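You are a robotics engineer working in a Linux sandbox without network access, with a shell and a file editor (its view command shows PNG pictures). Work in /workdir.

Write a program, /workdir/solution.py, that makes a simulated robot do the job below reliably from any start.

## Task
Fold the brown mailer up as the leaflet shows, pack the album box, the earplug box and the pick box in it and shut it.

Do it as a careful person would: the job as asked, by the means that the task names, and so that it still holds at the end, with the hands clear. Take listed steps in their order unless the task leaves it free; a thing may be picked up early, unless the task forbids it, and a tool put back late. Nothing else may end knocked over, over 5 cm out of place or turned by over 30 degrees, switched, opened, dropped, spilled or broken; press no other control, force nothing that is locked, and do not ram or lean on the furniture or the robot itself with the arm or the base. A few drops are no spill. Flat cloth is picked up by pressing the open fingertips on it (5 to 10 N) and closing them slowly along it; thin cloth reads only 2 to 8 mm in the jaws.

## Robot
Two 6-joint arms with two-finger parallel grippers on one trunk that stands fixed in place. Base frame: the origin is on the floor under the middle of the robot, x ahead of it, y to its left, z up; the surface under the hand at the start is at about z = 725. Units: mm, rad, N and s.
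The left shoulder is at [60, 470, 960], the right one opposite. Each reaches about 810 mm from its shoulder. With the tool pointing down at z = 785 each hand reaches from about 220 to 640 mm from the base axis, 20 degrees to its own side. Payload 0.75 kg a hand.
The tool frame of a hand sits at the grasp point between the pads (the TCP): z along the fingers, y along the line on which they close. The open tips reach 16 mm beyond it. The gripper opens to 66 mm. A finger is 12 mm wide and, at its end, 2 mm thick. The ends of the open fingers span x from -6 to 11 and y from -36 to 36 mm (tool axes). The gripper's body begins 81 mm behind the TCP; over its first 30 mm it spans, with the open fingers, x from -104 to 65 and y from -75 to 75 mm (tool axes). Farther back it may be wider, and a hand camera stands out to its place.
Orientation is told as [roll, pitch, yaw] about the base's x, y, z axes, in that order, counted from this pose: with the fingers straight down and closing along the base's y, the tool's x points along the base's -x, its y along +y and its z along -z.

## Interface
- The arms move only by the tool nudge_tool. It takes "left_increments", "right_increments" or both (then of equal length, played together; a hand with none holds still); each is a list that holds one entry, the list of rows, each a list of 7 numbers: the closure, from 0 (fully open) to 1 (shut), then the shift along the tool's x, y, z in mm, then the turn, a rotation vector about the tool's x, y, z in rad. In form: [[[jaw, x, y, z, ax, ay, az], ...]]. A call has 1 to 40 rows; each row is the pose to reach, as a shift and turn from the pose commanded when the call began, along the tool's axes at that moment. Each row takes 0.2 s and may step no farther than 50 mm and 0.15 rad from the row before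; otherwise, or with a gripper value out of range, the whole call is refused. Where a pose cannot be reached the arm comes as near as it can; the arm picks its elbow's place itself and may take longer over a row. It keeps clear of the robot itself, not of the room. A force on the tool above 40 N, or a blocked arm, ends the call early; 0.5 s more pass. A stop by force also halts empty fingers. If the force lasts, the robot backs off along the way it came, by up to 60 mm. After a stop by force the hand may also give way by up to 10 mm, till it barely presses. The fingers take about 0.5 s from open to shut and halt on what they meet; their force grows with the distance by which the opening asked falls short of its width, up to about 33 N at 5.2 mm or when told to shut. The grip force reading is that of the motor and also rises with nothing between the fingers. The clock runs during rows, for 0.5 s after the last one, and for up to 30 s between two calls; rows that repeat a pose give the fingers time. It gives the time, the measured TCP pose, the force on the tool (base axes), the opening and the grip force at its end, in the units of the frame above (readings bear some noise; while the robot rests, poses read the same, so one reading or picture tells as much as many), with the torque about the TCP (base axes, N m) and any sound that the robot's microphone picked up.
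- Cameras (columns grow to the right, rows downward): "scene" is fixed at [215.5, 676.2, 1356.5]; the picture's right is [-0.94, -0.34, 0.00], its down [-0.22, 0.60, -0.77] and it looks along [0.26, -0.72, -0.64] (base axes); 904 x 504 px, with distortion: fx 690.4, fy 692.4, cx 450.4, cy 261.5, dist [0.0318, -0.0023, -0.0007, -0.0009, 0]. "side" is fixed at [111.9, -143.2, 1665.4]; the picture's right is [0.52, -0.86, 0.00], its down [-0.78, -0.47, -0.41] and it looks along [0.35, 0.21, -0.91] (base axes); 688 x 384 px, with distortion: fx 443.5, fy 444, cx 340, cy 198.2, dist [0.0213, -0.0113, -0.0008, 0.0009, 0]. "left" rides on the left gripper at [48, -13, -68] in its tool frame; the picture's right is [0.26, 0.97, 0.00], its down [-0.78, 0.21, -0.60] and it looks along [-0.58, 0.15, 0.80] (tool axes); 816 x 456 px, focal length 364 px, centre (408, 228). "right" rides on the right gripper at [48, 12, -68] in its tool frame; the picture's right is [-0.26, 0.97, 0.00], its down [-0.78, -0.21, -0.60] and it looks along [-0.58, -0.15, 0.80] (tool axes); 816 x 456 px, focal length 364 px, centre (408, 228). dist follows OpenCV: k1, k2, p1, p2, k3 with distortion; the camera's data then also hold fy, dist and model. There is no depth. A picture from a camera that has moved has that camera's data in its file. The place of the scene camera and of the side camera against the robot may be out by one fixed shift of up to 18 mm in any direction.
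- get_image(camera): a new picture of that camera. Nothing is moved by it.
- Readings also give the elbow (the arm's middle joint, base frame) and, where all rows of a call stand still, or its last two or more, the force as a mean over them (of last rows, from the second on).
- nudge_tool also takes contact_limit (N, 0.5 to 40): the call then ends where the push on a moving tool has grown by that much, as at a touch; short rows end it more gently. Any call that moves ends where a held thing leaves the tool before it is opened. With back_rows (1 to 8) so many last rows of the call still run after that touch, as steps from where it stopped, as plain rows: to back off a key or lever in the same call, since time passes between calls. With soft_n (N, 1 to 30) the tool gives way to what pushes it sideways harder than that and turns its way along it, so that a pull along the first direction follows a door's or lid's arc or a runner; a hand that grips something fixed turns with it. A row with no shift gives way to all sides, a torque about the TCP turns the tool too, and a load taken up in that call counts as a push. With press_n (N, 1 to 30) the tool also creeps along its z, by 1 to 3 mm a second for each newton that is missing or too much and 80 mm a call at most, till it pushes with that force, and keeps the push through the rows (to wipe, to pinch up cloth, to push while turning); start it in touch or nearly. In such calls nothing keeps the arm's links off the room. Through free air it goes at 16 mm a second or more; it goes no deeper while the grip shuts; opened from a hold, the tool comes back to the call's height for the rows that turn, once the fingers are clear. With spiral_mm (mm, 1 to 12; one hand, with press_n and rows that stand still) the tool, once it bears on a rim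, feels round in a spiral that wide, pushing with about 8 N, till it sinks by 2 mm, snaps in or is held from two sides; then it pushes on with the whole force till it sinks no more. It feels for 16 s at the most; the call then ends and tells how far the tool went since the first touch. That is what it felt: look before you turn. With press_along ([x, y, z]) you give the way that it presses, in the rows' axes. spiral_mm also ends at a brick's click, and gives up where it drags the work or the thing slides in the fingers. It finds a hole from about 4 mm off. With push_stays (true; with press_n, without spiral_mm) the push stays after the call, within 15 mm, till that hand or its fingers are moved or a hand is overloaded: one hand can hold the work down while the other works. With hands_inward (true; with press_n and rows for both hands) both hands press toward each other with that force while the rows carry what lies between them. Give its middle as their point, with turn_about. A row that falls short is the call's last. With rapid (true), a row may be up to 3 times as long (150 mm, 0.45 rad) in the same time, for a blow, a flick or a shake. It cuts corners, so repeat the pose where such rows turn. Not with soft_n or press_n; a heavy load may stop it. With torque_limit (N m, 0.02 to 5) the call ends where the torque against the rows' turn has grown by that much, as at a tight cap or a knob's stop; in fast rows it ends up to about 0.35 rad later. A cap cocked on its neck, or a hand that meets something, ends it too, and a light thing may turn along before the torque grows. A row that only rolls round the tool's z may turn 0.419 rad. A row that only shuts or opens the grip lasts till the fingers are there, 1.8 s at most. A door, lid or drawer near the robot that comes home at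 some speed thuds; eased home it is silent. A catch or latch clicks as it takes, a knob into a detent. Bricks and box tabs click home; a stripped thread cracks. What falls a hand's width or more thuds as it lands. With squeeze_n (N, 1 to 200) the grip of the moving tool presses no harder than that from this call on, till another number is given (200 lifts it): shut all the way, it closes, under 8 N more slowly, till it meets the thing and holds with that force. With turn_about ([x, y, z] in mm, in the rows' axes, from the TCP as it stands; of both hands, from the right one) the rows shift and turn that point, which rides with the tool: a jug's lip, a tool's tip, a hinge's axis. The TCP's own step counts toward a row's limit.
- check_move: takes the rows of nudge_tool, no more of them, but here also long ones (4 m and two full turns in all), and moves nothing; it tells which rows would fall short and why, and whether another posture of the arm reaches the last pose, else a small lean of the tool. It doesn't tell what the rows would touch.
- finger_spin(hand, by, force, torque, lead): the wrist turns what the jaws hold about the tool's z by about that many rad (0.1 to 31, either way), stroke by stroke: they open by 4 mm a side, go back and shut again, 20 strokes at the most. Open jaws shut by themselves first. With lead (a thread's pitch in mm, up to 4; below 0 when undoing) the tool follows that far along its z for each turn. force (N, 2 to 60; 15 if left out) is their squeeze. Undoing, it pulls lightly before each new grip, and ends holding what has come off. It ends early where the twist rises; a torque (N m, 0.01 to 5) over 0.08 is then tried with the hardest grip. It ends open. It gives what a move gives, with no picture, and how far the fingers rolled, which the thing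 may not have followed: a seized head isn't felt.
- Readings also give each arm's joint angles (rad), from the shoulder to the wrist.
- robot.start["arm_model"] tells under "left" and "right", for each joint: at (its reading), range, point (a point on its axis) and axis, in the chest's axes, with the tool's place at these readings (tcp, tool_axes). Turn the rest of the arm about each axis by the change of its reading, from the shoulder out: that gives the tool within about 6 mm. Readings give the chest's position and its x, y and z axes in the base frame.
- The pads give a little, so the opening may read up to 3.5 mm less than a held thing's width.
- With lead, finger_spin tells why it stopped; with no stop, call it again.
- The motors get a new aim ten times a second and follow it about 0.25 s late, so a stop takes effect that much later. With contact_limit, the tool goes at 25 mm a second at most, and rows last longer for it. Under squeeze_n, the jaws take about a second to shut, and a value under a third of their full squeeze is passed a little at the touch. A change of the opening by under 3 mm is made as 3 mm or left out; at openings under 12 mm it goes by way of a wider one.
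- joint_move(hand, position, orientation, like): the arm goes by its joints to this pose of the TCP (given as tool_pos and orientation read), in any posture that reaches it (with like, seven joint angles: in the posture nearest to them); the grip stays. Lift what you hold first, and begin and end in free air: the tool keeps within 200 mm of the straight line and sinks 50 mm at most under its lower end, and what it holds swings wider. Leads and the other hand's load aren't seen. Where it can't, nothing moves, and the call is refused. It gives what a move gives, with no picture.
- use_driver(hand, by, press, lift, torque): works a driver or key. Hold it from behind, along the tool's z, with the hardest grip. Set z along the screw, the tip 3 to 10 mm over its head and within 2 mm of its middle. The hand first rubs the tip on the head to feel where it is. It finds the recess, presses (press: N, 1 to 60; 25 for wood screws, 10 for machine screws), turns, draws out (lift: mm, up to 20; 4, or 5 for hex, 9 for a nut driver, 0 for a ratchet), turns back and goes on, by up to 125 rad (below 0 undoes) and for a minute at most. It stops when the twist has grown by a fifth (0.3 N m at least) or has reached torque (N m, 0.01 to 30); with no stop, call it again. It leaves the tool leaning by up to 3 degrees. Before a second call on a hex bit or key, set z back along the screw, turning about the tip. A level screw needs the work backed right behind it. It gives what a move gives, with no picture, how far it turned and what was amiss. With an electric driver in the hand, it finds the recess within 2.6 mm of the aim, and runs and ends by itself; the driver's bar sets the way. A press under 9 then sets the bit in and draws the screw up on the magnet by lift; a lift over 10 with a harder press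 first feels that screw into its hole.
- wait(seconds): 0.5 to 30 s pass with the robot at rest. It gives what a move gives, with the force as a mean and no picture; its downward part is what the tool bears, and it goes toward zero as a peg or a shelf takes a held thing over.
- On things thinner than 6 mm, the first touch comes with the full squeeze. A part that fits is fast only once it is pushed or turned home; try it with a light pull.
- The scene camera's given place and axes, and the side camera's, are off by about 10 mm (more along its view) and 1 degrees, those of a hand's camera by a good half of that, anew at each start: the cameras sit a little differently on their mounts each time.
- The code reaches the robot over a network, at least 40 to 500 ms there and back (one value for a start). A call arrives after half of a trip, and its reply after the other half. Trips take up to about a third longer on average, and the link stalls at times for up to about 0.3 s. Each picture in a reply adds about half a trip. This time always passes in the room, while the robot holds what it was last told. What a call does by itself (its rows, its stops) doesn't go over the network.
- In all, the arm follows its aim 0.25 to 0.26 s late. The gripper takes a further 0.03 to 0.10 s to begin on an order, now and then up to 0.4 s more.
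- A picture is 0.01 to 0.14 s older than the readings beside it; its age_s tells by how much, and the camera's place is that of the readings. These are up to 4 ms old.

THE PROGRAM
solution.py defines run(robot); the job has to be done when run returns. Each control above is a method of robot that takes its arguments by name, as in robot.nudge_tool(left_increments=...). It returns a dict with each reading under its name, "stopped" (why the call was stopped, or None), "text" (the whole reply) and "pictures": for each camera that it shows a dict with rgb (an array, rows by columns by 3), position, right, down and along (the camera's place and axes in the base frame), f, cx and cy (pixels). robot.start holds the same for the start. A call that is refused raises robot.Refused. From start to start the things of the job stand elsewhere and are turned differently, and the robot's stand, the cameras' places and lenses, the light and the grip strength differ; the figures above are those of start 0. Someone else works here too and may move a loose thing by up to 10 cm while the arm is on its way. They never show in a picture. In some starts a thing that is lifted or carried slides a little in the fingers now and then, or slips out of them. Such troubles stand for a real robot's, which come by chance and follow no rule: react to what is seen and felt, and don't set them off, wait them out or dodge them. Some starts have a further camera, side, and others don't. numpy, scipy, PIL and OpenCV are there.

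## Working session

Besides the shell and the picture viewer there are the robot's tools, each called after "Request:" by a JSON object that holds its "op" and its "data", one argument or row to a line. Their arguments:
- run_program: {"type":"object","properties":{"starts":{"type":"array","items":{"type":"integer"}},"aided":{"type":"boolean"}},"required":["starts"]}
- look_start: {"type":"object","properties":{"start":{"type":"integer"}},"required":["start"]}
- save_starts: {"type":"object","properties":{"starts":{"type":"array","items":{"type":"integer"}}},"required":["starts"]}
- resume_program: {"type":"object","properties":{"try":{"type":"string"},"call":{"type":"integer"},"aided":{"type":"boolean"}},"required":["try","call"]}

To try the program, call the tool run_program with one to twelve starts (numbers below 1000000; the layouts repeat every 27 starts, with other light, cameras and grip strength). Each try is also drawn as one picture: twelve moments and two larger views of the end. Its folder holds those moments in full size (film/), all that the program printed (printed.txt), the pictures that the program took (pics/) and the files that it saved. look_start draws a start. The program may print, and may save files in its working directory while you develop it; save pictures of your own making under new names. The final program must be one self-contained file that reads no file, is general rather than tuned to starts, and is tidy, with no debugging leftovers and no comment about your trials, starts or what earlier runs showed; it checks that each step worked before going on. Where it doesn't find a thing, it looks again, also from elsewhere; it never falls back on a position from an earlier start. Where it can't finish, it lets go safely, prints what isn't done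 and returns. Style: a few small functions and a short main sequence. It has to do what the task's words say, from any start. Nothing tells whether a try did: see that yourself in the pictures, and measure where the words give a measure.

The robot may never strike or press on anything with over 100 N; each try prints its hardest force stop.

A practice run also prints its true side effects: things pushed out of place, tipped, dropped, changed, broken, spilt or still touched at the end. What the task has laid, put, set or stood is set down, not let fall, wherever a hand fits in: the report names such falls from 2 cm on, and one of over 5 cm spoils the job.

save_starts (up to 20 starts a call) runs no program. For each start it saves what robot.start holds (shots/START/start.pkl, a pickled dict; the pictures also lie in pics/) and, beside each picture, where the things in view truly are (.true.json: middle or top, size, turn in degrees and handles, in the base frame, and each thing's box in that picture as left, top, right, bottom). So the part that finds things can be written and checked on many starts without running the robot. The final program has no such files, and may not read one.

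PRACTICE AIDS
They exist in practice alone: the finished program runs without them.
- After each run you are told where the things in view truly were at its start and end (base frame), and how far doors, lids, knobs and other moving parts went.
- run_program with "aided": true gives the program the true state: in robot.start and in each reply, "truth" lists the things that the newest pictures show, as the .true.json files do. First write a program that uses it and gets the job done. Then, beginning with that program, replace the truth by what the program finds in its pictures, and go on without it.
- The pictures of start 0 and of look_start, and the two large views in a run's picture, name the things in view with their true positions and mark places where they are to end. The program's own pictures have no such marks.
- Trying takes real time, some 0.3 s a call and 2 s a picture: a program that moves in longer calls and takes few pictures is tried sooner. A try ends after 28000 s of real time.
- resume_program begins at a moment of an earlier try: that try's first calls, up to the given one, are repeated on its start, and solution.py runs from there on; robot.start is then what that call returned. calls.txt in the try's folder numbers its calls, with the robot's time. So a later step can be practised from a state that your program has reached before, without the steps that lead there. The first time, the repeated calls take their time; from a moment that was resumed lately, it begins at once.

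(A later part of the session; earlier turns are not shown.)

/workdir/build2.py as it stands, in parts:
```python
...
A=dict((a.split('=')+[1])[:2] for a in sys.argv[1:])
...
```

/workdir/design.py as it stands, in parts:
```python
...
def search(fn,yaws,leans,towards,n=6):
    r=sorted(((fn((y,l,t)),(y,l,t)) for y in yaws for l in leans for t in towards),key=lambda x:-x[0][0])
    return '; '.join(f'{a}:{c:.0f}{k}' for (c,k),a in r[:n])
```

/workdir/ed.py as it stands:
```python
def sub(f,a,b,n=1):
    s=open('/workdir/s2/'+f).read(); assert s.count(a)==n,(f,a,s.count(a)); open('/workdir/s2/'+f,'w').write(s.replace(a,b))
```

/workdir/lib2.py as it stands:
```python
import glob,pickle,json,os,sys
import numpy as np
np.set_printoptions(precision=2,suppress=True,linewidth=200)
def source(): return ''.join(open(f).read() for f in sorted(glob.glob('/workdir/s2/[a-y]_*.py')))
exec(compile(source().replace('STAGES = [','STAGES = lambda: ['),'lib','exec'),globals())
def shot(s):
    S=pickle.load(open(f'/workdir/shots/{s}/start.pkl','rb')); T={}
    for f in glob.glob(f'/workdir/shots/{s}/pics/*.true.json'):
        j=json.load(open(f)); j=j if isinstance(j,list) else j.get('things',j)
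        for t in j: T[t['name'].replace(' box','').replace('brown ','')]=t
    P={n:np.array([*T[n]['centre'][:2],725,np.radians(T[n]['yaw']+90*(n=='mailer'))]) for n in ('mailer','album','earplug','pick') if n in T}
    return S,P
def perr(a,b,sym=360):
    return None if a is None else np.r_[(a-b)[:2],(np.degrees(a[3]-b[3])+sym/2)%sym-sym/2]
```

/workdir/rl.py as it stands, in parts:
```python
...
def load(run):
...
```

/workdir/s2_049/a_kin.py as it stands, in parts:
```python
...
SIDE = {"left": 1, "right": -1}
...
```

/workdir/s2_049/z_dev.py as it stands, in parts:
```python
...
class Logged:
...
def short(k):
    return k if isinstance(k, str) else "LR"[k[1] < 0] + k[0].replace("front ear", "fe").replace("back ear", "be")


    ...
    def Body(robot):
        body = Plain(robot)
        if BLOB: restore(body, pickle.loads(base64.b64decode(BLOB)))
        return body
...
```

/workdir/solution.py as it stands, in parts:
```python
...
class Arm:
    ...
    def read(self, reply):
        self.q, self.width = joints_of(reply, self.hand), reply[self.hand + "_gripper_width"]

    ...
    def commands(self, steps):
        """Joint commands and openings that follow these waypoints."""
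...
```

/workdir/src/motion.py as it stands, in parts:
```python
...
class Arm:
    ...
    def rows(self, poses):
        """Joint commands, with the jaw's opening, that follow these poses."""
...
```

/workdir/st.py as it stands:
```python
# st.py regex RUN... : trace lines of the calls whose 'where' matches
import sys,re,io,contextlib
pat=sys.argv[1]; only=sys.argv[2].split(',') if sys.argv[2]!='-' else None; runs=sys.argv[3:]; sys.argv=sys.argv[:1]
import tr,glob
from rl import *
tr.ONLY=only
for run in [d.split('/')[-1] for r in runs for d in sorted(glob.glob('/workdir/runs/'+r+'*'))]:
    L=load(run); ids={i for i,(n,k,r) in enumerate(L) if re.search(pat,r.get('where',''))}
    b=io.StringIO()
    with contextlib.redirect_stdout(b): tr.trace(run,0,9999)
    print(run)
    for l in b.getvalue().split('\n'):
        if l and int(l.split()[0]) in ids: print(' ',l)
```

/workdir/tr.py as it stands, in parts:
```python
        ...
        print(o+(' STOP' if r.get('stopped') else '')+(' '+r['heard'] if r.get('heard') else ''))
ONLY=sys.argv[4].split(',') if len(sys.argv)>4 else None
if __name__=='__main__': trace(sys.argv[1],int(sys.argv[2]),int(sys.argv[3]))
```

```bash
cd /workdir && cat s2/z_dev.py build2.py; sed -n 245,265p runs/050_start12/calls.txt | cut -c1-150; python3 tr.py 050_start12 225 262 'front,fe,out,back' | cut -c1-200
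```

```text
# ================================================================ development only
import pickle, base64, sys, time


class Logged:
    def __init__(self, robot):
        self.r = robot; self.start = dict(robot.start); self.Refused = robot.Refused
        self.start.setdefault("pictures", {})
        self.log = [("start", {}, self.slim(robot.start))]
        self.truth = {}
        self.see(robot.start)
    def see(self, r):
        for t in r.get("truth") or []:
            self.truth[key_of(t["name"])] = dict(t, call=len(self.log) - 1)
    def slim(self, r):
        o = {k: v for k, v in r.items() if k != "pictures"}
        o["pictures"] = {c: {a: b for a, b in p.items() if a != "rgb"} for c, p in (r.get("pictures") or {}).items()}
        return o
    def __getattr__(self, name):
        def call(**k):
            names, f = [], sys._getframe(1)
            while f and len(names) < 14: names.append(f.f_code.co_name); f = f.f_back
            where = "/".join(n for n in names[:names.index("run") if "run" in names else None][::-1] if n[0] != "<" and n not in ("send", "move", "until", "dev_stage"))
            try:
                r = getattr(self.r, name)(**k)
            except Exception as e:
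                self.log.append((name, k, {"refused": str(e), "where": where})); raise
            self.log.append((name, k, dict(self.slim(r), where=where))); self.see(r)
            if r.get("stopped"): print(len(self.log) - 1, where, "STOP", r["stopped"][:70])
            return r
        return call
    def note(self, tag, **k):
        self.log[-1][2].setdefault("notes", []).append((tag, pickle.loads(pickle.dumps(k))))


def key_of(name):
    n = name.replace("brown mailer ", "").replace("brown ", "").replace(" box", "").replace("wall top", "top").replace(" wall", "").replace(" flap", "").replace("lid wing", "wing")
    for hand, s in SIDE.items():
        if n.startswith(hand + " "): return n[len(hand) + 1:], s
    return n


def short(k):
    return k if isinstance(k, str) else "LR"[k[1] < 0] + k[0].replace("front ear", "fe").replace("back ear", "be")


def state_of(body):
    return dict({k: v for k, v in vars(body).items() if k not in ("robot", "arms", "left", "right")},
                arms={a.hand: {k: tuple(v) if k == "goal" else v for k, v in vars(a).items() if k != "body"} for a in body.arms})


def restore(body, state):
    vars(body).update({k: v for k, v in state.items() if k != "arms"})
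    for a in body.arms:
        vars(a).update(state["arms"][a.hand]); a.goal = Step(*a.goal)


def true_mailer(robot):
    m = robot.truth["mailer"]
    return np.array([m["centre"][0], m["centre"][1], TABLE_Z, np.radians((m["yaw"] + 270) % 360 - 180)])


def noted(function, tag):
    def wrapped(first, *a, **k):
        body = getattr(first, "body", first); before, call = pickle.loads(pickle.dumps(state_of(body))), len(body.robot.log)
        args = [[x.hand for x in v] if isinstance(v, (list, tuple)) and v and isinstance(v[0], Arm) else v for v in a]
        result = "raised"
        try:
            result = function(first, *a, **k)
            return result
        finally:
            body.robot.note(tag, before=before, after=state_of(body), hand=getattr(first, "hand", None), args=args, first=call, result=result, truth=body.robot.truth)
    return wrapped


def guided(function):
    def wrapped(body, lookers, creases=()):
        robot, first, prior = body.robot, len(body.robot.log), dict(body.angles)
        try:
            function(body, lookers, creases)
        except Failed as e:
            if not AIDED: raise
            print(first, e)
        if AIDED and "mailer" in robot.truth:
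            body.mailer = true_mailer(robot) + body.offset
            body.angles = {**prior, **{k: t["now"] for k, t in robot.truth.items() if "now" in t and t["call"] >= first and (k in prior or k in creases or abs(t["now"]) > 3)}}
            missing = [k for k in creases if robot.truth.get(k, {}).get("call", -1) < first]
            if missing: print(first, "no truth for", missing)
    return wrapped


inspect = guided(noted(inspect, "inspect"))
sight_box, slipped, find_boxes = noted(sight_box, "sight"), noted(slipped, "slipped"), noted(find_boxes, "find")
real_run = run


def dev_stage(stage):
    def wrapped(body):
        body.robot.note("checkpoint", name=stage.__name__, state=state_of(body))
        if stage.__name__ == UNTIL: raise KeyboardInterrupt
        stage(body)
        if stage.__name__ == "survey" and "mailer" in body.robot.truth:
            body.offset = (body.mailer - true_mailer(body.robot)) * [1, 1, 0, 1]
    wrapped.__name__, wrapped.__doc__ = stage.__name__, stage.__doc__
    return wrapped


def run(robot):
    global STAGES, Body
    robot, Plain = Logged(robot), Body
    np.set_printoptions(precision=1, suppress=True, linewidth=200)
    def Body(robot):
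        body = Plain(robot)
        if BLOB: restore(body, pickle.loads(base64.b64decode(BLOB)))
        return body
    names = [s.__name__ for s in STAGES]
    STAGES = [dev_stage(s) for s in STAGES[names.index(STAGE) if BLOB else 0:]]
    try:
        real_run(robot)
    except KeyboardInterrupt:
        pass
    except Failed as e:
        print("FAILED", len(robot.log) - 1, robot.log[-1][2].get("where"), e)
    except Exception:
        import traceback; print(traceback.format_exc().replace('^', '').replace('~', '')[-600:])
    finally:
        print("cpu", round(time.process_time()))
        pickle.dump(robot.log, open("log.pkl", "wb"))
# build2.py [final] [aided] [until=stage] [from=run:stage]
import sys,pickle,glob,base64
A=dict((a.split('=')+[1])[:2] for a in sys.argv[1:])
src=''.join(open(f).read() for f in sorted(glob.glob('/workdir/s2/[a-y]_*.py')))
if 'final' not in A:
    blob=stage=None
    if 'from' in A:
        run,stage=A['from'].split(':'); d=sorted(glob.glob(f'/workdir/runs/{run}*'))[0]; L=pickle.load(open(d+'/log.pkl','rb'))
        for i,(n,k,r) in enumerate(L):
            for tag,c in r.get('notes',[]):
                if tag=='checkpoint' and c['name']==stage and blob is None: blob=base64.b64encode(pickle.dumps(c['state'])).decode(); at=i
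        last=int(open(d+'/calls.txt').read().split('\n')[-2].split()[0]); print('try',d.split('/')[-1],'call',last-(len(L)-1-at))
    src+=open('/workdir/s2/z_dev.py').read()+f'\n\nAIDED = {"aided" in A}\nUNTIL = {A.get("until")!r}\nBLOB = {blob!r}\nSTAGE = {stage!r}\n'
open('/workdir/solution.py','w').write(src); compile(src,'solution.py','exec')
245 575.8 s nudge_tool
246 575.9 s get_image
247 576.1 s get_image
248 579.2 s nudge_tool
249 582.2 s nudge_tool
250 582.3 s get_image
251 582.5 s get_image
252 582.7 s get_image
253 585.7 s nudge_tool
254 588.1 s nudge_tool
255 597.4 s nudge_tool
256 599.8 s nudge_tool
257 599.9 s get_image
258 600.1 s get_image
259 605.3 s nudge_tool
260 607.7 s nudge_tool
261 613.9 s nudge_tool
262 617.1 s nudge_tool
263 622.0 s nudge_tool
264 622.1 s get_image
265 622.3 s get_image
225 overfold l(96,63,68.2)F(-6,3,1) |M360,-1,-1 back=66
226 overfold l(-3,9,51.3)F(-5,9,7) |M360,-1,-1 back=139 front=53
227 overfold l(-15,6,28.1)F(5,2,15) |M360,-1,-1 back=159 front=45
228 overfold l(42,210,136.6)F(3,-1,-2) |M360,-1,-1 back=92
229 travel l(13,183,165.0)(-53,184,164.7)F(4,-3,-1) |M360,-1,-1 back=92 front=44 Lfe=16
232 travel l(-112,71,146.3)F(1,-1,0) |M360,-1,-1 back=92 front=44 Lfe=16
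233 overfold l(-116,12,38.7)F(-1,3,2) |M360,-1,-1 back=92 front=44 Lfe=16
234 overfold l(-15,13,40.2)F(-8,7,4) |M362,-1,-2 back=91 Rfe=-2 front=137
235 overfold l(-6,11,32.2)F(-5,1,11) |M368,-1,-4 back=90 Rfe=-26 front=148 Lfe=-26
236 overfold l(-99,126,132.3)F(2,-3,-1) |M368,-1,-4 back=90 Rfe=-9 front=85 Lfe=-3
237 travel l(-3,184,163.8)(-69,183,163.7)F(1,-1,-2) |M368,-1,-3 back=90 Rfe=-9 front=85 Lfe=-3
240 travel l(-113,74,148.8)F(-2,5,-2) |M368,-1,-3 back=90 Rfe=-9 front=85 Lfe=-3
241 overfold l(-114,11,38.0)F(-0,-0,1) |M368,-1,-3 back=90 Rfe=-9 front=85 Lfe=-3
242 overfold l(-6,16,41.6)F(-5,5,4) |M368,-1,-4 back=90 Rfe=-11 front=141 Lfe=-8
243 overfold l(0,14,32.0)F(-4,2,11) |M372,-1,-5 back=89 Rfe=-33 front=150 Lfe=-34
244 overfold l(-90,129,132.5)F(1,-2,-1) |M372,-1,-5 back=89 Rfe=-14 front=88 Lfe=-7
245 travel l(3,186,164.5)(-63,185,164.6)F(0,-1,-2) |M372,-1,-5 back=89 Rfe=-14 front=88 Lfe=-7
248 let_go r(26,-186,94.5)(-38,-190,94.7)F(4,2,-4) |M372,-2,-5 Rfe=-14 Lfe=-7
249 travel l(11,187,164.7)(-55,187,164.8)F(-3,2,1) r(12,-182,165.0)(-52,-182,164.9)F(0,1,-2) |M372,-2,-5 Rfe=-14 Lfe=-7
253 travel r(-26,-107,120.1)(-76,-107,120.1)F(2,1,1) |M372,-2,-5 Rfe=-14 front=88 Lfe=-7
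254 grip_front r(-27,-34,50.3)(-77,-34,50.0)F(-2,-3,0) |M372,-2,-5 back=89 Rfe=-14 front=88 Lfe=-7
255 pinch r(-53,-36,49.6)F(-0,0,-0) |M373,-2,-5 back=88 Rfe=-14 front=89 Lfe=-7
256 grip_front r(-52,-38,42.2)F(1,3,4) |M374,-4,-1 back=87 Rfe=-14 front=90 Lfe=-7
259 travel l(-88,194,82.0)F(-1,-0,-0) |M373,-4,-1 back=87 Rfe=-14 front=89 Lfe=-7
260 fold_ear l(-87,93,33.9)F(-1,2,0) |M373,-4,-1 back=87 Rfe=-14 front=89 Lfe=-7
261 fold_ear l(-57,77,25.0)F(-4,14,4) |M387,-23,-14 back=84 Rfe=-14 front=95 Lfe=4
262 fold_ear l(-38,220,88.7)F(3,-1,-4) |M381,-12,-3 back=83 Rfe=-14 front=91 Lfe=2
```

```bash
cd /workdir && python3 - <<'E'
from ed import sub
sub('z_dev.py','''real_run = run
''','''real_run = run
plain_send = Body.send


def split_send(self, commands, **options):
    names, f = [], sys._getframe(1)
    while f: names.append(f.f_code.co_name); f = f.f_back
    if SPLIT not in names or options.get("squeeze_n"): return plain_send(self, commands, **options)
    for i in range(0, len(next(iter(commands.values()))), 2):
        plain_send(self, {a: c[i:i + 2] for a, c in commands.items()}, **options)


Body.send = split_send
''')
s=open('build2.py').read()
s=s.replace("STAGE = {stage!r}\\n'","STAGE = {stage!r}\\nSPLIT = {A.get(\"split\")!r}\\n'")
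open('build2.py','w').write(s)
E
python3 build2.py from=050_start12:fold_ears until=roll_right split=fold_ear; tail -6 solution.py | cut -c1-80
```

```text
try 050_start12 call 252

AIDED = False
UNTIL = 'roll_right'
BLOB = 'gASVzwoAAAAAAAB9lCiMBWhlYXJklIwAlIwGbWFpbGVylIwWbnVtcHkuX2NvcmUubXVsdGlh
STAGE = 'fold_ears'
SPLIT = 'fold_ear'
```

Request:
{"op": "resume_program", "data": {
  "try": "050_start12",
  "call": 252,
  "aided": true
}}

```text
start 12: the program ran to its end; ended at 789 s after 182 calls; force stops 0; side effects: none; picture: runs/051_start12/film.png
truly, at the start (base frame, mm): brown mailer middle [279.0, -118.0, 726.0], turned -83.0 degrees; album box middle [374.0, 161.0, 733.0], turned -38.0 degrees; brown mailer inside top [283.0, -117.0, 728.0], turned -83.0 degrees; earplug box middle [487.0, -287.0, 733.0], turned -139.0 degrees; pick box middle [494.0, 123.0, 733.0], turned -74.0 degrees; brown mailer right back ear middle [374.0, -208.0, 726.0], turned to 0.0 degrees (shut 90.0, open 0.0); brown mailer right outer wall middle [294.0, -236.0, 726.0], turned to -0.0 degrees (shut 90.0, open 0.0); brown mailer right wall top middle [299.0, -274.0, 726.0], turned to -0.0 degrees (shut 90.0, open 0.0); brown mailer right lid wing middle [456.0, -194.0, 726.0], turned to 0.0 degrees (shut 90.0, open 0.0); brown mailer right inner wall middle [303.0, -312.0, 726.0], turned to -0.0 degrees (shut 90.0, open 0.0); brown mailer back wall middle [363.0, -107.0, 726.0], turned to -0.0 degrees (shut 90.0, open 0.0); brown mailer right front ear middle [209.0, -229.0, 726.0], turned to -0.0 degrees (shut 90.0, open 0.0); brown mailer lid middle [445.0, -97.0, 726.0], turned to -0.0 degrees (shut 90.0, open 0.0); brown mailer left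 inner wall middle [254.0, 77.0, 726.0], turned to -0.0 degrees (shut 90.0, open 0.0); brown mailer left wall top middle [259.0, 39.0, 726.0], turned to -0.0 degrees (shut 90.0, open 0.0); brown mailer left back ear middle [348.0, -6.0, 726.0], turned to 0.0 degrees (shut 90.0, open 0.0)
truly, at the end (base frame, mm): brown mailer middle [374.0, -1.0, 726.0], turned -90.0 degrees; album box middle [511.0, 246.0, 733.0], turned -1.0 degrees; brown mailer inside top [378.0, -1.0, 728.0], turned -90.0 degrees; earplug box middle [487.0, -287.0, 733.0], turned -139.0 degrees; pick box middle [611.0, 243.0, 733.0], turned -1.0 degrees; brown mailer right lid wing middle [466.0, -100.0, 836.0], turned to 0.1 degrees (shut 90.0, open 0.0); brown mailer left lid wing middle [468.0, 96.0, 835.0], turned to -1.0 degrees (shut 90.0, open 0.0); brown mailer right front ear middle [346.0, -81.0, 761.0], turned to 90.0 degrees (shut 90.0, open 0.0); brown mailer left front ear middle [347.0, 79.0, 761.0], turned to 89.6 degrees (shut 90.0, open 0.0); brown mailer right inner wall middle [373.0, -197.0, 727.0], turned to -0.1 degrees (shut 90.0, open 0.0); brown mailer right wall top middle [373.0, -159.0, 727.0], turned to 0.9 degrees (shut 90.0, open 0.0); brown mailer left inner wall middle [376.0, 195.0, 727.0], turned to 0.3 degrees (shut 90.0, open 0.0); brown mailer right back ear middle [415.0, -84.0, 766.0], turned to 82.7 degrees (shut 90.0, open 0.0); brown mailer left wall top middle [376.0, 157.0, 727.0], turned to 0.2 degrees (shut 90.0, open 0.0); brown mailer left back ear middle [416.0, 80.0, 766.0], turned to 86.5 degrees (shut 90.0, open 0.0); brown mailer right outer wall middle [373.0, -120.0, 727.0], turned to 0.2 degrees (shut 90.0, open 0.0)
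truly, parts that move: brown mailer right back ear turns from 90 (shut) to 0 (open) degrees: 0 at the start, -63.9 to 141 on the way, 82.7 at the end; brown mailer right outer wall turns from 90 (shut) to 0 (open) degrees: -0 at the start, -0.1 to 1.1 on the way, 0.2 at the end; brown mailer right wall top turns from 90 (shut) to 0 (open) degrees: -0 at the start, -0 to 2.1 on the way, 0.9 at the end; brown mailer right lid wing turns from 90 (shut) to 0 (open) degrees: 0 at the start, 0 to 0.2 on the way, 0.1 at the end; brown mailer right inner wall turns from 90 (shut) to 0 (open) degrees: -0 at the start, -0.1 to -0 on the way, -0.1 at the end; brown mailer back wall turns from 90 (shut) to 0 (open) degrees: -0 at the start, -0 to 159.2 on the way, 68.5 at the end; brown mailer right front ear turns from 90 (shut) to 0 (open) degrees: -0 at the start, -32.9 to 152.7 on the way, 90 at the end; brown mailer lid turns from 90 (shut) to 0 (open) degrees: -0 at the start, -1.1 to 9.1 on the way, -0.2 at the end
cpu 8
```

```bash
cd /workdir && sed -i 's/{t\[.now.\]:.0f}" for k,t in T.items() if .now. in t and t\[.call.\]==i and abs(t\[.now.\])>1.5/{t["now"]:.{DIG}f}" for k,t in T.items() if "now" in t and t["call"]==i and abs(t["now"])>1.5-1.6*DIG/' tr.py && python3 - <<'E'
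s=open('/workdir/tr.py').read()
s=s.replace('''f"{short(k)}={t["now"]:.{DIG}f}"''','''f"{short(k)}={t['now']:.{DIG}f}"''').replace("ONLY=sys","import os\nDIG=int(os.environ.get('DIG',0))\nONLY=sys")
open('/workdir/tr.py','w').write(s)
E
DIG=1 python3 tr.py 051_start12 1 40 'front,Lfe,Lout,back' | cut -c1-200
```

```text
1 split_send r(-27,-108,119.9)(-77,-108,119.8)F(-1,1,1) |M372,-2,-5 Lfe=-7.1 front=88.3
2 split_send r(-27,-35,49.3)(-77,-35,49.3)F(-2,-3,1) |M372,-2,-5 Lfe=-7.1 front=88.3 back=88.7
3 split_send r(-53,-35,50.5)F(1,2,1) |M374,-3,-5 Lfe=-7.1 front=89.5 back=88.0
4 split_send r(-51,-35,50.3)F(-2,-0,12) |M372,-2,-1 Lfe=-7.1 front=90.7 back=87.2
7 split_send l(-11,182,143.6)(-56,183,149.2)F(0,-1,3) |M372,-2,-1 Lfe=-7.1 front=90.7 back=87.2
8 split_send l(-60,175,125.8)(-79,172,132.3)F(1,-1,2) |M372,-2,-1 Lfe=-7.1 front=90.7 back=87.2
9 split_send l(-96,164,120.2)F(-0,-1,2) |M372,-2,-1 Lfe=-7.1 front=90.7 back=87.2
10 split_send l(-112,157,115.1)F(1,-1,2) |M372,-2,-1 Lfe=-7.1 front=90.7 back=87.2
11 split_send l(-113,154,112.4)F(1,-0,3) |M372,-2,-1 Lfe=-7.1 front=90.7 back=87.2
12 split_send l(-108,160,104.9)F(1,-0,2) |M372,-2,-1 Lfe=-7.1 front=90.7 back=87.2
13 split_send l(-97,174,94.3)F(0,-1,3) |M372,-2,-1 Lfe=-7.1 front=90.7 back=87.2
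14 split_send l(-91,189,84.8)F(2,-1,1) |M372,-2,-1 Lfe=-7.1 front=90.7 back=87.2
15 split_send l(-90,191,82.8)F(1,-1,2) |M372,-2,-1 Lfe=-7.1 front=90.7 back=87.2
16 split_send l(-89,193,82.5)F(1,-1,1) |M372,-2,-1 Lfe=-7.1 front=90.7 back=87.2
17 split_send l(-87,193,82.9)F(2,2,-0) |M372,-2,-1 Lfe=-7.1 front=90.7 back=87.2
18 split_send l(-91,152,53.2)F(-2,2,3) |M372,-2,-1 Lfe=-7.1 front=90.7 back=87.2 Louter=0.1
19 split_send l(-90,103,35.7)F(-2,2,3) |M372,-2,-1 Lfe=-7.1 front=90.7 back=87.2 Louter=0.1
20 split_send l(-89,95,33.9)F(-2,3,3) |M372,-2,-1 Lfe=-7.1 front=90.7 back=87.2 Louter=0.1
21 split_send l(-89,92,32.9)F(-2,2,3) |M372,-2,-1 Lfe=-7.1 front=90.7 back=87.2 Louter=0.1
22 split_send l(-89,93,32.2)F(1,0,-1) |M372,-2,-1 Lfe=-7.1 front=90.7 back=87.2 Louter=0.1
23 split_send l(-77,104,33.9)F(2,-3,-5) |M372,-2,-1 Lfe=-7.1 front=90.6 back=87.2 Louter=0.1
24 split_send l(-59,116,34.5)F(-3,3,4) |M372,-2,-1 Lfe=0.9 front=90.6 back=87.1 Louter=0.1
25 split_send l(-43,114,35.6)F(-5,3,3) |M372,-2,-1 Lfe=23.9 front=90.6 back=87.1 Louter=0.1
26 split_send l(-28,102,36.1)F(-4,4,4) |M372,-2,-1 Lfe=54.5 front=90.7 back=87.1 Louter=0.1
27 split_send l(-22,83,35.1)F(-3,4,4) |M372,-2,-1 Lfe=86.8 front=90.7 back=87.1 Louter=0.1
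28 split_send l(-25,62,33.9)F(-2,4,4) |M372,-2,-1 Lfe=135.9 front=90.7 back=87.1 Louter=0.1
29 split_send l(-29,56,34.4)F(-2,4,4) |M372,-2,-1 Lfe=150.5 front=90.6 back=87.1 Louter=0.1
30 split_send l(-30,54,34.1)F(-1,5,4) |M372,-2,-1 Lfe=152.1 front=90.6 back=87.1 Louter=0.1
31 split_send l(-30,54,34.1)F(-2,4,4) |M372,-2,-1 Lfe=152.1 front=90.6 back=87.1 Louter=0.1
32 split_send l(-29,53,34.6)F(-2,4,4) |M372,-2,-1 Lfe=152.2 front=90.6 back=87.1 Louter=0.1
33 split_send l(-30,54,33.6)F(-2,4,3) |M372,-2,-1 Lfe=152.3 front=90.6 back=87.1 Louter=0.1
34 split_send l(-30,54,33.6)F(-2,4,3) |M372,-2,-1 Lfe=152.3 front=90.6 back=87.1 Louter=0.1
35 split_send l(-30,54,33.6)F(-1,4,2) |M372,-2,-1 Lfe=152.3 front=90.6 back=87.1 Louter=0.1
36 split_send l(-29,53,34.1)F(-0,3,2) |M372,-2,-1 Lfe=152.4 front=90.6 back=87.1 Louter=0.1
37 split_send l(-22,87,33.3)F(2,-3,-5) |M372,-2,-1 Lfe=91.2 front=90.6 back=87.1 Louter=0.1
38 split_send l(-22,136,46.7)F(4,-3,-5) |M372,-2,-1 Lfe=89.7 front=90.5 back=87.1 Louter=0.1
39 split_send l(-23,183,70.6)F(3,-2,-5) |M372,-2,-1 Lfe=89.7 front=90.5 back=87.1 Louter=0.1
40 split_send l(-23,208,84.1)F(4,-1,-5) |M372,-2,-1 Lfe=89.7 front=90.5 back=87.1 Louter=0.1
```

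```bash
cd /workdir && DIG=1 python3 st.py 'fold_ears/grip_front' 'front' 050 049_start8 049_start0 049_start2 | grep -v travel | grep -v "49\..)(\|50\..)(\|51\..)(\|48\..)(" | cut -c1-170
```

```text
050_start10
  255 pinch r(-49,-37,49.9)F(2,3,1) |M374,2,-5 front=89.4
  256 grip_front r(-48,-37,49.2)F(-2,-2,13) |M376,1,-1 front=90.4
  285 pinch l(-49,36,50.9)F(-2,2,1) |M376,2,0 front=89.7
  286 grip_front l(-49,36,48.7)F(0,-2,9) |M376,2,0 front=89.3
050_start12
  255 pinch r(-53,-36,49.6)F(-0,0,-0) |M373,-2,-5 front=89.4
  256 grip_front r(-52,-38,42.2)F(1,3,4) |M374,-4,-1 front=89.9
  281 pinch l(-51,37,52.0)F(1,-1,0) |M377,-8,-1 front=89.1
  282 grip_front l(-52,38,46.7)(-55,38,46.7)F(-0,0,5) |M374,-2,-1 front=87.3
050_start15
  259 pinch r(-49,-37,49.0)F(-1,-1,0) |M374,-1,-4 front=89.6
  260 grip_front r(-48,-37,48.6)F(-2,-2,12) |M371,0,0 front=90.6
  289 pinch l(-49,35,51.1)F(-0,-0,0) |M371,-1,1 front=89.1
  290 grip_front l(-50,35,49.6)F(-0,0,11) |M372,-1,0 front=90.5
050_start17
  339 pinch r(-51,-36,51.0)F(1,1,-0) |M400,-2,-8 front=88.9
  340 grip_front r(-51,-36,49.4)F(-1,1,6) |M384,-6,0 front=89.6
  369 pinch l(-51,35,50.9)F(-4,2,0) |M385,-7,-1 front=89.4
  370 grip_front l(-50,35,50.8)F(-0,-0,7) |M384,-2,0 front=89.3
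050_start18
  264 pinch r(-47,-36,47.8)F(1,0,-0) |M363,1,-3 front=90.1
  265 grip_front r(-45,-37,48.2)F(-2,-1,13) |M369,1,-1 front=90.9
  294 pinch l(-49,37,51.5)F(-1,1,0) |M371,1,0 front=88.9
  295 grip_front l(-47,37,51.6)F(-2,3,14) |M371,0,0 front=90.8
050_start19
  228 pinch r(-48,-37,48.8)F(-1,-2,0) |M378,-2,-6 front=89.7
  229 grip_front r(-48,-37,49.0)F(-3,-2,11) |M377,0,-1 front=91.0
  258 pinch l(-50,35,50.3)F(-1,1,1) |M378,0,-1 front=89.3
  259 grip_front l(-50,36,49.2)F(-1,3,13) |M380,0,0 front=89.8
050_start20
  290 pinch r(-50,-37,49.2)F(-1,-1,-0) |M364,3,0 front=89.4
  291 grip_front r(-49,-37,49.4)F(-2,-2,12) |M371,2,1 front=90.5
  320 pinch l(-51,34,50.7)F(2,-2,-0) |M374,4,1 front=89.1
  321 grip_front l(-50,34,46.6)F(0,0,12) |M373,4,0 front=90.1
050_start22
  219 pinch r(-51,-33,51.4)F(2,2,-0) |M376,-3,-3 front=88.5
  220 grip_front r(-49,-35,43.9)F(-1,1,6) |M376,-2,-1 front=89.8
  249 pinch l(-50,37,50.8)F(1,-1,0) |M382,-5,-1 front=88.9
  250 grip_front l(-50,38,49.4)F(1,-2,7) |M380,1,0 front=89.4
050_start23
  244 pinch r(-50,-37,50.3)F(-0,-0,1) |M380,9,-4 front=89.4
  245 grip_front r(-49,-36,50.1)F(-0,2,7) |M374,2,1 front=89.5
  274 pinch l(-49,35,50.2)F(-0,1,1) |M375,0,1 front=89.3
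  275 grip_front l(-48,36,45.6)F(1,-2,6) |M375,1,1 front=90.2
050_start24
  284 pinch r(-49,-36,49.8)F(-2,-2,0) |M376,-2,-5 front=89.5
  285 grip_front r(-47,-37,49.6)F(-0,-1,13) |M379,-2,-1 front=90.4
  314 pinch l(-49,35,49.3)F(-1,2,1) |M380,-1,0 front=89.8
  315 grip_front l(-48,35,49.7)F(-0,4,9) |M380,0,0 front=90.2
050_start26
  294 pinch r(-48,-35,51.5)F(0,0,1) |M376,-2,-5 front=89.8
  295 grip_front r(-48,-35,51.4)F(-2,-0,13) |M378,-1,-1 front=90.7
  324 pinch l(-49,37,49.3)F(-2,1,0) |M377,-1,-1 front=89.4
  325 grip_front l(-47,37,49.3)F(2,-4,8) |M376,0,0 front=90.2
050_start6
  301 pinch r(-49,-36,49.8)F(3,3,-1) |M363,1,0 front=88.6
  302 grip_front r(-47,-36,49.9)F(-2,-2,14) |M370,0,1 front=91.2
  331 pinch l(-51,37,49.6)F(1,-1,-0) |M374,-1,2 front=88.5
  332 grip_front l(-50,38,42.3)F(2,-3,5) |M374,0,0 front=89.6
049_start8
  263 grip_front r(-48,-33,51.5)F(1,2,2) |M361,3,-1 front=90.4
  264 grip_front r(-47,-32,51.2)F(-1,-0,15) |M367,2,1 front=91.9
  293 grip_front l(-50,36,50.5)F(1,-3,1) |M367,2,1 front=89.3
  294 grip_front l(-49,36,49.3)F(-3,2,11) |M369,2,0 front=91.1
049_start0
  268 grip_front r(-50,-32,50.5)F(2,2,0) |M365,-9,-4 front=89.6
  269 grip_front r(-49,-33,50.8)F(-3,-2,13) |M368,-9,-1 front=90.2
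  298 grip_front l(-47,38,52.0)F(-4,3,2) |M370,-9,0 front=89.8
  299 grip_front l(-47,38,50.3)F(-2,2,12) |M369,-9,-1 front=90.5
049_start2
  253 grip_front r(-48,-34,50.8)F(-1,-2,1) |M380,1,-5 front=90.2
  254 grip_front r(-48,-34,50.7)F(-0,2,8) |M373,-5,0 front=90.0
  283 grip_front l(-49,37,50.2)F(-2,2,1) |M375,-6,0 front=89.8
  284 grip_front l(-49,37,50.1)F(0,-3,8) |M376,-5,0 front=90.1
```

```bash
cd /workdir && diff s2_049/f_ops.py s2/f_ops.py | head -120; DIG=1 python3 st.py 'roll_.*/grip_front' 'front' 050 049 | grep -v travel | grep -v "49\..)(\|50\..)(\|51\..)(\|48\..)(" | grep -v pinch | cut -c1-100
```

```text
65c65,71
< def check_grip(arm, thing, least, most):
---
> def pinch(arm, thing, least, most, squeeze=200):
>     """Shuts the fingers on a panel; one that springs about between them can end the move early."""
>     shut = arm.goal._replace(width=0.0)
>     try:
>         arm.move([shut], 80, hold=3, squeeze_n=squeeze)
>     except Stopped:
>         arm.move([shut], 80, hold=3)
83a90
>     return body.arms
89a97,104
> def press_sides(body):
>     """Bears on both side walls, or on the farther one if the other is too near the trunk; returns the arms that do."""
>     near, far = sorted(body.arms, key=lambda arm: way(arm, (0, 250, 0), NONE).p[0])
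>     arms = body.arms if way(near, (0, 250, 0), NONE).p[0] > 255 else [far]
>     press_side(*arms, force=8)
>     return arms
> 
> 
94,98c109,113
< def drag(body, goal):
<     """Slides the mailer to another pose under the two hands that bear on it."""
<     start, paths = body.mailer, {}
<     poses = np.linspace(start, goal, 6)
<     for arm in body.arms:
---
> def drag(arms, goal):
>     """Slides the mailer to another pose under the hands that bear on it, and lets go."""
>     body, paths = arms[0].body, {}
>     start, poses = body.mailer, np.linspace(body.mailer, goal, 6)
>     for arm in arms:
104a120
>     let_go(*arms)
172c188
<     arm.body.angles["back"] = 70
---
>     arm.body.angles.update(back=66, lid=3)
177,178c193,194
<     "back": [(57, 82, 64, (0, 60, 61), 0), (75, 82, 64, (0, 60, 57), 1), (105, 62, 50, (0, 55, 46), 2), (122, 60, 30, (0, 45, 35), 3),
<              (135, 60, 15, (0, 35, 30), 4), (145, 60, 10, (0, 30, 30), 7), (155, 60, 10, (0, 28, 30), 11), (165, 60, 10, (0, 26, 30), 15)],
---
>     "back": [(55, 82, 64, (0, 60, 61), 0), (75, 88, 62, (0, 60, 57), 1), (100, 102, 44, (0, 55, 46), 1.5), (122, 88, 22, (0, 45, 35), 2.5),
>              (135, 66, 12, (0, 35, 30), 4), (145, 60, 10, (0, 30, 30), 7), (155, 60, 10, (0, 28, 30), 11), (165, 60, 10, (0, 26, 30), 15)],
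181c197
<               (135, 59, 10, (180, 22, 180), 4), (145, 59, 10, (180, 24, 180), 7), (155, 59, 10, (180, 26, 180), 11), (165, 59, 10, (180, 27, 180), 15)]}
---
>               (135, 59, 10, (180, 22, 180), 4), (141, 59, 10, (180, 23, 180), 5), (146, 59, 10, (180, 24, 180), 7), (151, 59, 10, (180, 25, 180), 9)]}
203c219,220
<     arm.body.angles.update({wall: 88, (wall + " ear", 1): -25, (wall + " ear", -1): -25})
---
>     rest, ears = (89, -23) if wall == "back" else (83, -10)
>     arm.body.angles.update({wall: rest, (wall + " ear", 1): ears, (wall + " ear", -1): ears})
230,231c247
<     arm.move([on_front(arm, 50, 0)], 60, hold=2, squeeze_n=200)
<     check_grip(arm, "front wall", 1, 6)
---
>     pinch(arm, "front wall", 1, 6)
371,372c387
<     arm.move([on_side(arm, 58, 0)], 200, hold=3, squeeze_n=14)
<     check_grip(arm, "side wall", 6, 13)
---
>     pinch(arm, "side wall", 6, 13, squeeze=14)
400,401c415
<     arm.move([on_flap(arm, hold, lid, angle)], 80, hold=2, squeeze_n=200)
<     check_grip(arm, "lid's flap", 1, 6)
---
>     pinch(arm, "lid's flap", 1, 6)
050_start10
  316 grip_front l(-50,35,48.0)F(1,0,7) |M377,4,0 front=88.3
  354 grip_front l(-47,35,50.4)F(-1,4,14) |M376,3,0 front=91.2
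  392 grip_front l(-48,35,51.1)F(-2,-1,12) |M376,2,0 front=90.2
  430 grip_front l(-47,35,50.6)F(-4,4,15) |M374,3,0 front=91.6
050_start12
  308 grip_front l(-49,37,50.0)F(-2,4,14) |M373,-3,0 front=90.8
  342 grip_front l(-50,39,49.1)F(-1,4,17) |M374,-3,0 front=91.3
  376 grip_front l(-51,37,49.8)F(-0,-1,8) |M372,-4,-1 front=89.8
  410 grip_front l(-51,36,50.2)F(2,-3,12) |M375,-4,0 front=89.3
050_start15
  320 grip_front l(-50,36,50.6)F(-2,4,13) |M375,-1,0 front=90.0
  368 grip_front r(-24,-36,52.2)(-74,-35,52.0)F(-0,-2,1) |M372,-1,1 front=90.0
  370 grip_front r(-48,-36,49.7)F(-3,-5,15) |M372,-1,1 front=90.7
050_start17
  400 grip_front l(-51,37,47.1)F(-1,-0,9) |M387,-4,0 front=88.5
  466 grip_front r(-51,-35,45.1)F(-1,0,6) |M386,-8,-1 front=89.6
050_start18
  325 grip_front l(-49,36,49.8)F(2,-3,7) |M371,1,-1 front=89.1
  391 grip_front r(-46,-33,52.2)F(-1,-2,14) |M374,-2,-1 front=90.1
050_start19
  289 grip_front l(-51,33,51.4)F(4,-5,9) |M380,0,-1 front=89.0
  355 grip_front r(-49,-37,46.0)F(-0,0,7) |M376,-1,-1 front=90.2
050_start20
  351 grip_front l(-50,34,50.0)F(0,-2,8) |M373,2,0 front=89.5
  417 grip_front r(-49,-37,49.6)F(0,-2,14) |M376,1,1 front=89.8
050_start22
  280 grip_front l(-49,36,45.7)F(0,0,9) |M380,3,1 front=90.0
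  346 grip_front r(-49,-34,46.7)F(-2,-0,8) |M380,-4,-2 front=90.0
  384 grip_front r(-48,-34,49.9)F(-1,-4,15) |M378,-2,-1 front=90.6
  422 grip_front r(-49,-32,50.9)F(-2,-0,13) |M378,-2,-1 front=90.3
  460 grip_front r(-48,-33,49.6)F(-3,-3,15) |M379,-3,-1 front=90.8
050_start23
  305 grip_front l(-51,36,45.3)F(2,-2,6) |M379,3,1 front=88.0
  343 grip_front l(-49,35,40.9)F(-1,0,5) |M375,6,0 front=90.0
  381 grip_front l(-48,34,45.0)F(-1,0,8) |M376,5,1 front=90.1
  419 grip_front l(-48,36,42.1)F(0,-3,4) |M376,4,1 front=90.2
050_start24
  345 grip_front l(-48,36,48.6)F(1,1,15) |M380,-2,0 front=90.8
  411 grip_front r(-48,-36,49.2)F(2,4,7) |M379,-2,0 front=89.9
050_start26
  355 grip_front l(-49,39,41.3)F(-3,1,5) |M376,2,0 front=88.9
  429 grip_front r(-49,-35,43.0)F(2,3,6) |M376,-3,0 front=90.2
050_start6
  362 grip_front l(-49,35,49.6)F(-4,5,13) |M376,2,0 front=90.5
  400 grip_front l(-49,37,49.2)F(-2,3,12) |M376,1,0 front=90.1
  438 grip_front l(-49,34,50.8)F(-2,2,13) |M375,0,0 front=91.1
  476 grip_front l(-52,36,45.3)F(-0,0,7) |M377,2,0 front=88.9
049_start0
  328 grip_front l(-47,37,52.0)F(-0,1,0) |M369,-11,-1 front=89.6
  329 grip_front l(-47,39,50.1)F(2,-4,13) |M367,-11,-1 front=89.9
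  394 grip_front r(-49,-34,50.6)F(-2,-2,1) |M372,-9,-2 front=90.1
  395 grip_front r(-48,-34,50.2)F(-1,0,9) |M369,-9,-1 front=90.1
049_start10
  309 grip_front l(-51,34,52.3)F(2,-2,0) |M377,2,0 front=88.4
  310 grip_front l(-49,33,50.8)F(1,-0,14) |M374,5,0 front=89.7
  375 grip_front r(-50,-37,50.9)F(2,2,0) |M378,2,-2 front=90.1
  376 grip_front r(-49,-37,50.5)F(-0,-1,12) |M375,3,-1 front=90.1
  413 grip_front r(-49,-35,51.7)F(0,0,-0) |M376,2,-2 front=90.4
  414 grip_front r(-50,-34,51.5)F(-2,1,12) |M374,2,0 front=90.4
  451 grip_front r(-49,-36,51.6)F(-0,0,0) |M375,1,-1 front=90.7
  452 grip_front r(-49,-35,51.1)F(-1,-2,12) |M375,1,-1 front=90.6
  489 grip_front r(-50,-38,48.4)F(0,0,2) |M375,2,-1 front=90.5
  490 grip_front r(-50,-37,49.5)F(-1,-2,12) |M373,3,0 front=90.6
049_start12
  326 grip_front l(-52,38,50.4)F(1,-1,-0) |M371,0,0 front=89.2
  327 grip_front l(-50,38,49.2)F(-1,2,13) |M372,-2,0 front=90.8
  392 grip_front r(-51,-36,49.8)F(0,0,0) |M377,-3,-3 front=89.7
  393 grip_front r(-50,-35,50.2)F(-2,-1,8) |M372,-2,-1 front=89.9
  430 grip_front r(-50,-37,49.6)F(-3,-2,0) |M370,-1,-2 front=90.6
  431 grip_front r(-50,-36,49.7)F(-4,-4,14) |M370,-1,-1 front=90.7
  468 grip_front r(-50,-35,50.2)F(-0,-1,-1) |M369,-2,-1 front=90.3
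  469 grip_front r(-49,-37,48.6)F(-2,-4,14) |M369,-1,-1 front=91.1
  506 grip_front r(-50,-34,49.6)F(-1,-1,0) |M369,-1,-1 front=90.6
  507 grip_front r(-49,-35,49.7)F(0,2,11) |M369,-1,-1 front=90.6
049_start13
  339 grip_front l(-51,37,48.8)F(3,-2,0) |M374,3,0 front=89.8
  340 grip_front l(-50,37,48.2)F(-2,3,14) |M374,2,0 front=91.1
  405 grip_front r(-48,-35,49.8)F(-3,-3,1) |M376,0,-1 front=89.8
  406 grip_front r(-48,-36,50.1)F(1,2,8) |M373,1,1 front=89.9
049_start14
  400 grip_front l(-49,35,50.8)F(2,-2,0) |M373,-1,0 front=89.5
  401 grip_front l(-49,35,50.7)F(-2,3,14) |M374,-1,0 front=91.2
  466 grip_front r(-50,-36,50.0)F(-3,-3,1) |M377,-2,-1 front=90.0
  467 grip_front r(-49,-37,49.7)F(-2,-1,12) |M376,-2,-1 front=90.2
049_start2
  313 grip_front l(-49,35,49.9)F(-2,1,0) |M375,-3,0 front=89.9
  314 grip_front l(-47,36,48.9)F(-2,3,13) |M375,-3,0 front=91.2
  379 grip_front r(-49,-36,48.7)F(1,0,-0) |M383,-6,-3 front=90.0
  380 grip_front r(-47,-35,48.9)F(1,0,8) |M376,-5,-1 front=90.1
049_start3
  328 grip_front l(-48,39,50.0)F(1,-0,-0) |M371,-10,-1 front=89.5
  329 grip_front l(-46,38,49.9)F(-1,1,12) |M370,-10,-1 front=90.7
  394 grip_front r(-49,-33,50.5)F(0,0,-1) |M377,-6,-3 front=90.1
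  395 grip_front r(-49,-33,50.9)F(-1,2,8) |M373,-9,-1 front=90.1
049_start5
  294 grip_front l(-49,37,49.5)F(-2,-0,1) |M376,2,0 front=89.8
  295 grip_front l(-50,37,49.7)F(2,-1,10) |M377,1,0 front=89.4
  360 grip_front r(-49,-36,51.2)F(-2,-2,1) |M378,4,0 front=89.9
  361 grip_front r(-49,-35,51.2)F(2,3,9) |M374,1,1 front=89.9
049_start6
049_start8
  323 grip_front l(-50,35,50.4)F(-1,2,1) |M371,3,-1 front=89.7
  324 grip_front l(-50,36,50.3)F(2,-0,11) |M374,3,0 front=89.8
  389 grip_front r(-48,-39,49.3)F(-0,-0,2) |M375,1,-2 front=89.8
  390 grip_front r(-49,-38,49.2)F(-2,-2,12) |M372,5,0 front=89.8
```

```bash
cd /workdir && cat > gf.py <<'E'
from rl import *
import re
for run in [d.split('/')[-1] for r in sys.argv[2:] for d in sorted(glob.glob('/workdir/runs/'+r+'*'))]:
    L=load(run); print(run)
    for i,(n,kw,r) in enumerate(L):
        w=r.get('where','')
        if re.search(sys.argv[1],w) and n=='nudge_tool' and 'travel' not in w:
            hand=[h for h in SIDE if h+'_increments' in kw][0]; rows=kw[hand+'_increments'][0]
            if rows[-1][0]>0.9: print(' ',i,w.split('/')[-1],hand[0],[round(66*(1-x[0]),1) for x in rows][:9],len(rows),'w',r[hand+'_gripper_width'],'grip',r[hand+'_finger_force'],'Fz',r[hand+'_contact_force'][2],'t',r['time'], kw.get('squeeze_n'))
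E
python3 gf.py grip_front 050_start12 050_start23 049_start12 051 | cut -c1-170
```

```text
050_start12
  255 pinch r [34.0, 13.6, 5.4, 1.4, 0.0, 0.0, 0.0, 0.0, 0.0] 10 w 2.8 grip 3.8 Fz -0.1 t 597.4 200
  256 grip_front r [0.0, 0.0, 0.0, 0.0, 0.0, 0.0, 0.0, 0.0, 0.0] 9 w 2.8 grip 4.2 Fz 3.7 t 599.8 None
  281 pinch l [34.0, 13.6, 5.4, 1.4, 0.0, 0.0, 0.0, 0.0, 0.0] 10 w 2.8 grip 3.3 Fz 0.3 t 666.7 200
  282 grip_front l [0.0, 0.0, 0.0, 0.0, 0.0, 0.0, 0.0] 7 w 3.2 grip 4.0 Fz 4.9 t 668.7 None
  307 pinch l [34.0, 13.6, 5.4, 1.4, 0.0, 0.0, 0.0, 0.0, 0.0] 10 w 2.0 grip 27.7 Fz 0.0 t 729.1 200
  308 grip_front l [0.0, 0.0, 0.0, 0.0, 0.0, 0.0, 0.0] 7 w 2.0 grip 27.4 Fz 14.3 t 731.1 None
  341 pinch l [34.0, 13.6, 5.4, 1.4, 0.0, 0.0, 0.0, 0.0, 0.0] 10 w 2.0 grip 28.0 Fz 0.7 t 803.6 200
  342 grip_front l [0.0, 0.0, 0.0, 0.0, 0.0, 0.0] 6 w 2.0 grip 28.4 Fz 16.7 t 805.5 None
  375 pinch l [34.0, 13.6, 5.4, 1.4, 0.0, 0.0, 0.0, 0.0, 0.0] 10 w 2.0 grip 29.0 Fz 0.6 t 877.6 200
  376 grip_front l [0.0, 0.0, 0.0, 0.0, 0.0, 0.0] 6 w 2.0 grip 27.6 Fz 8.5 t 879.4 None
  409 pinch l [34.0, 13.6, 5.4, 1.4, 0.0, 0.0, 0.0, 0.0, 0.0] 10 w 2.0 grip 28.1 Fz 1.4 t 952.7 200
  410 grip_front l [0.0, 0.0, 0.0, 0.0, 0.0, 0.0] 6 w 2.0 grip 28.5 Fz 11.6 t 954.5 None
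050_start23
  244 pinch r [34.0, 13.6, 5.4, 1.4, 0.0, 0.0, 0.0, 0.0, 0.0] 10 w 1.8 grip 29.2 Fz 1.4 t 582.0 200
  245 grip_front r [0.0, 0.0, 0.0, 0.0, 0.0, 0.0, 0.0, 0.0, 0.0] 10 w 1.8 grip 28.7 Fz 6.7 t 584.7 None
  274 pinch l [34.0, 13.6, 5.4, 1.4, 0.0, 0.0, 0.0, 0.0, 0.0] 10 w 2.7 grip 5.9 Fz 1.1 t 658.3 200
  275 grip_front l [0.0, 0.0, 0.0, 0.0, 0.0, 0.0, 0.0] 7 w 2.7 grip 6.1 Fz 5.7 t 660.5 None
  304 pinch l [34.0, 13.6, 5.4, 1.4, 0.0, 0.0, 0.0, 0.0, 0.0] 10 w 2.7 grip 5.8 Fz -1.7 t 734.0 200
  305 grip_front l [0.0, 0.0, 0.0, 0.0, 0.0, 0.0, 0.0] 7 w 2.7 grip 5.8 Fz 5.5 t 736.2 None
  342 pinch l [34.0, 13.6, 5.4, 1.4, 0.0, 0.0, 0.0, 0.0, 0.0] 10 w 3.0 grip 4.0 Fz 0.1 t 822.8 200
  343 grip_front l [0.0, 0.0, 0.0, 0.0, 0.0, 0.0, 0.0] 7 w 2.7 grip 3.7 Fz 5.3 t 825.0 None
  380 pinch l [34.0, 13.6, 5.4, 1.4, 0.0, 0.0, 0.0, 0.0, 0.0] 10 w 2.7 grip 5.7 Fz -0.4 t 911.7 200
  381 grip_front l [0.0, 0.0, 0.0, 0.0, 0.0, 0.0, 0.0] 7 w 1.8 grip 29.4 Fz 7.8 t 913.8 None
  418 pinch l [34.0, 13.6, 5.4, 1.4, 0.0, 0.0, 0.0, 0.0, 0.0] 10 w 2.7 grip 4.4 Fz -1.8 t 1000.3 200
  419 grip_front l [0.0, 0.0, 0.0, 0.0, 0.0, 0.0, 0.0] 7 w 2.7 grip 4.3 Fz 3.8 t 1002.4 None
049_start12
  274 grip_front r [38.0, 20.0, 8.0, 3.2, 0.0, 0.0, 0.0, 0.0, 0.0] 9 w 2.0 grip 27.6 Fz -0.4 t 570.5 200
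  275 grip_front r [0.0, 0.0, 0.0, 0.0, 0.0, 0.0, 0.0, 0.0] 8 w 2.0 grip 27.9 Fz 11.4 t 572.8 None
  296 grip_front l [38.0, 20.0, 8.0, 3.2, 0.0, 0.0, 0.0, 0.0, 0.0] 9 w 2.4 grip 28.2 Fz 0.9 t 612.4 200
  297 grip_front l [0.0, 0.0, 0.0, 0.0, 0.0, 0.0, 0.0] 7 w 2.4 grip 28.0 Fz 12.9 t 614.4 None
  326 grip_front l [38.0, 20.0, 8.0, 3.2, 0.0, 0.0, 0.0, 0.0, 0.0] 9 w 2.4 grip 27.7 Fz -0.4 t 676.9 200
  327 grip_front l [0.0, 0.0, 0.0, 0.0, 0.0, 0.0, 0.0] 7 w 2.4 grip 28.2 Fz 13.1 t 678.9 None
  392 grip_front r [38.0, 20.0, 8.0, 3.2, 0.0, 0.0, 0.0, 0.0, 0.0] 9 w 2.4 grip 28.3 Fz 0.0 t 823.1 200
  393 grip_front r [0.0, 0.0, 0.0, 0.0, 0.0, 0.0, 0.0] 7 w 2.4 grip 27.6 Fz 8.2 t 825.1 None
  430 grip_front r [38.0, 20.0, 8.0, 3.2, 0.0, 0.0, 0.0, 0.0, 0.0] 9 w 2.0 grip 28.2 Fz 0.2 t 898.9 200
  431 grip_front r [0.0, 0.0, 0.0, 0.0, 0.0, 0.0] 6 w 2.0 grip 28.0 Fz 14.1 t 900.7 None
  468 grip_front r [38.0, 20.0, 8.0, 3.2, 0.0, 0.0, 0.0, 0.0, 0.0] 9 w 2.0 grip 27.8 Fz -1.0 t 975.4 200
  469 grip_front r [0.0, 0.0, 0.0, 0.0, 0.0, 0.0] 6 w 2.0 grip 28.2 Fz 13.7 t 977.2 None
  506 grip_front r [38.0, 20.0, 8.0, 3.2, 0.0, 0.0, 0.0, 0.0, 0.0] 9 w 2.0 grip 28.2 Fz 0.5 t 1052.3 200
  507 grip_front r [0.0, 0.0, 0.0, 0.0, 0.0, 0.0] 6 w 2.0 grip 28.2 Fz 10.7 t 1054.1 None
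051_start12
  3 split_send r [34.0, 13.6, 5.4, 1.4, 0.0, 0.0, 0.0, 0.0, 0.0] 10 w 2.0 grip 27.9 Fz 0.6 t 592.2 200
  4 split_send r [0.0, 0.0, 0.0, 0.0, 0.0, 0.0, 0.0, 0.0, 0.0] 9 w 2.4 grip 28.5 Fz 12.5 t 594.6 None
  94 split_send l [34.0, 13.6, 5.4, 1.4, 0.0, 0.0, 0.0, 0.0, 0.0] 10 w 2.0 grip 28.3 Fz 0.9 t 695.5 200
  95 split_send l [0.0, 0.0, 0.0, 0.0, 0.0, 0.0] 6 w 2.0 grip 27.8 Fz 8.3 t 697.3 None
```

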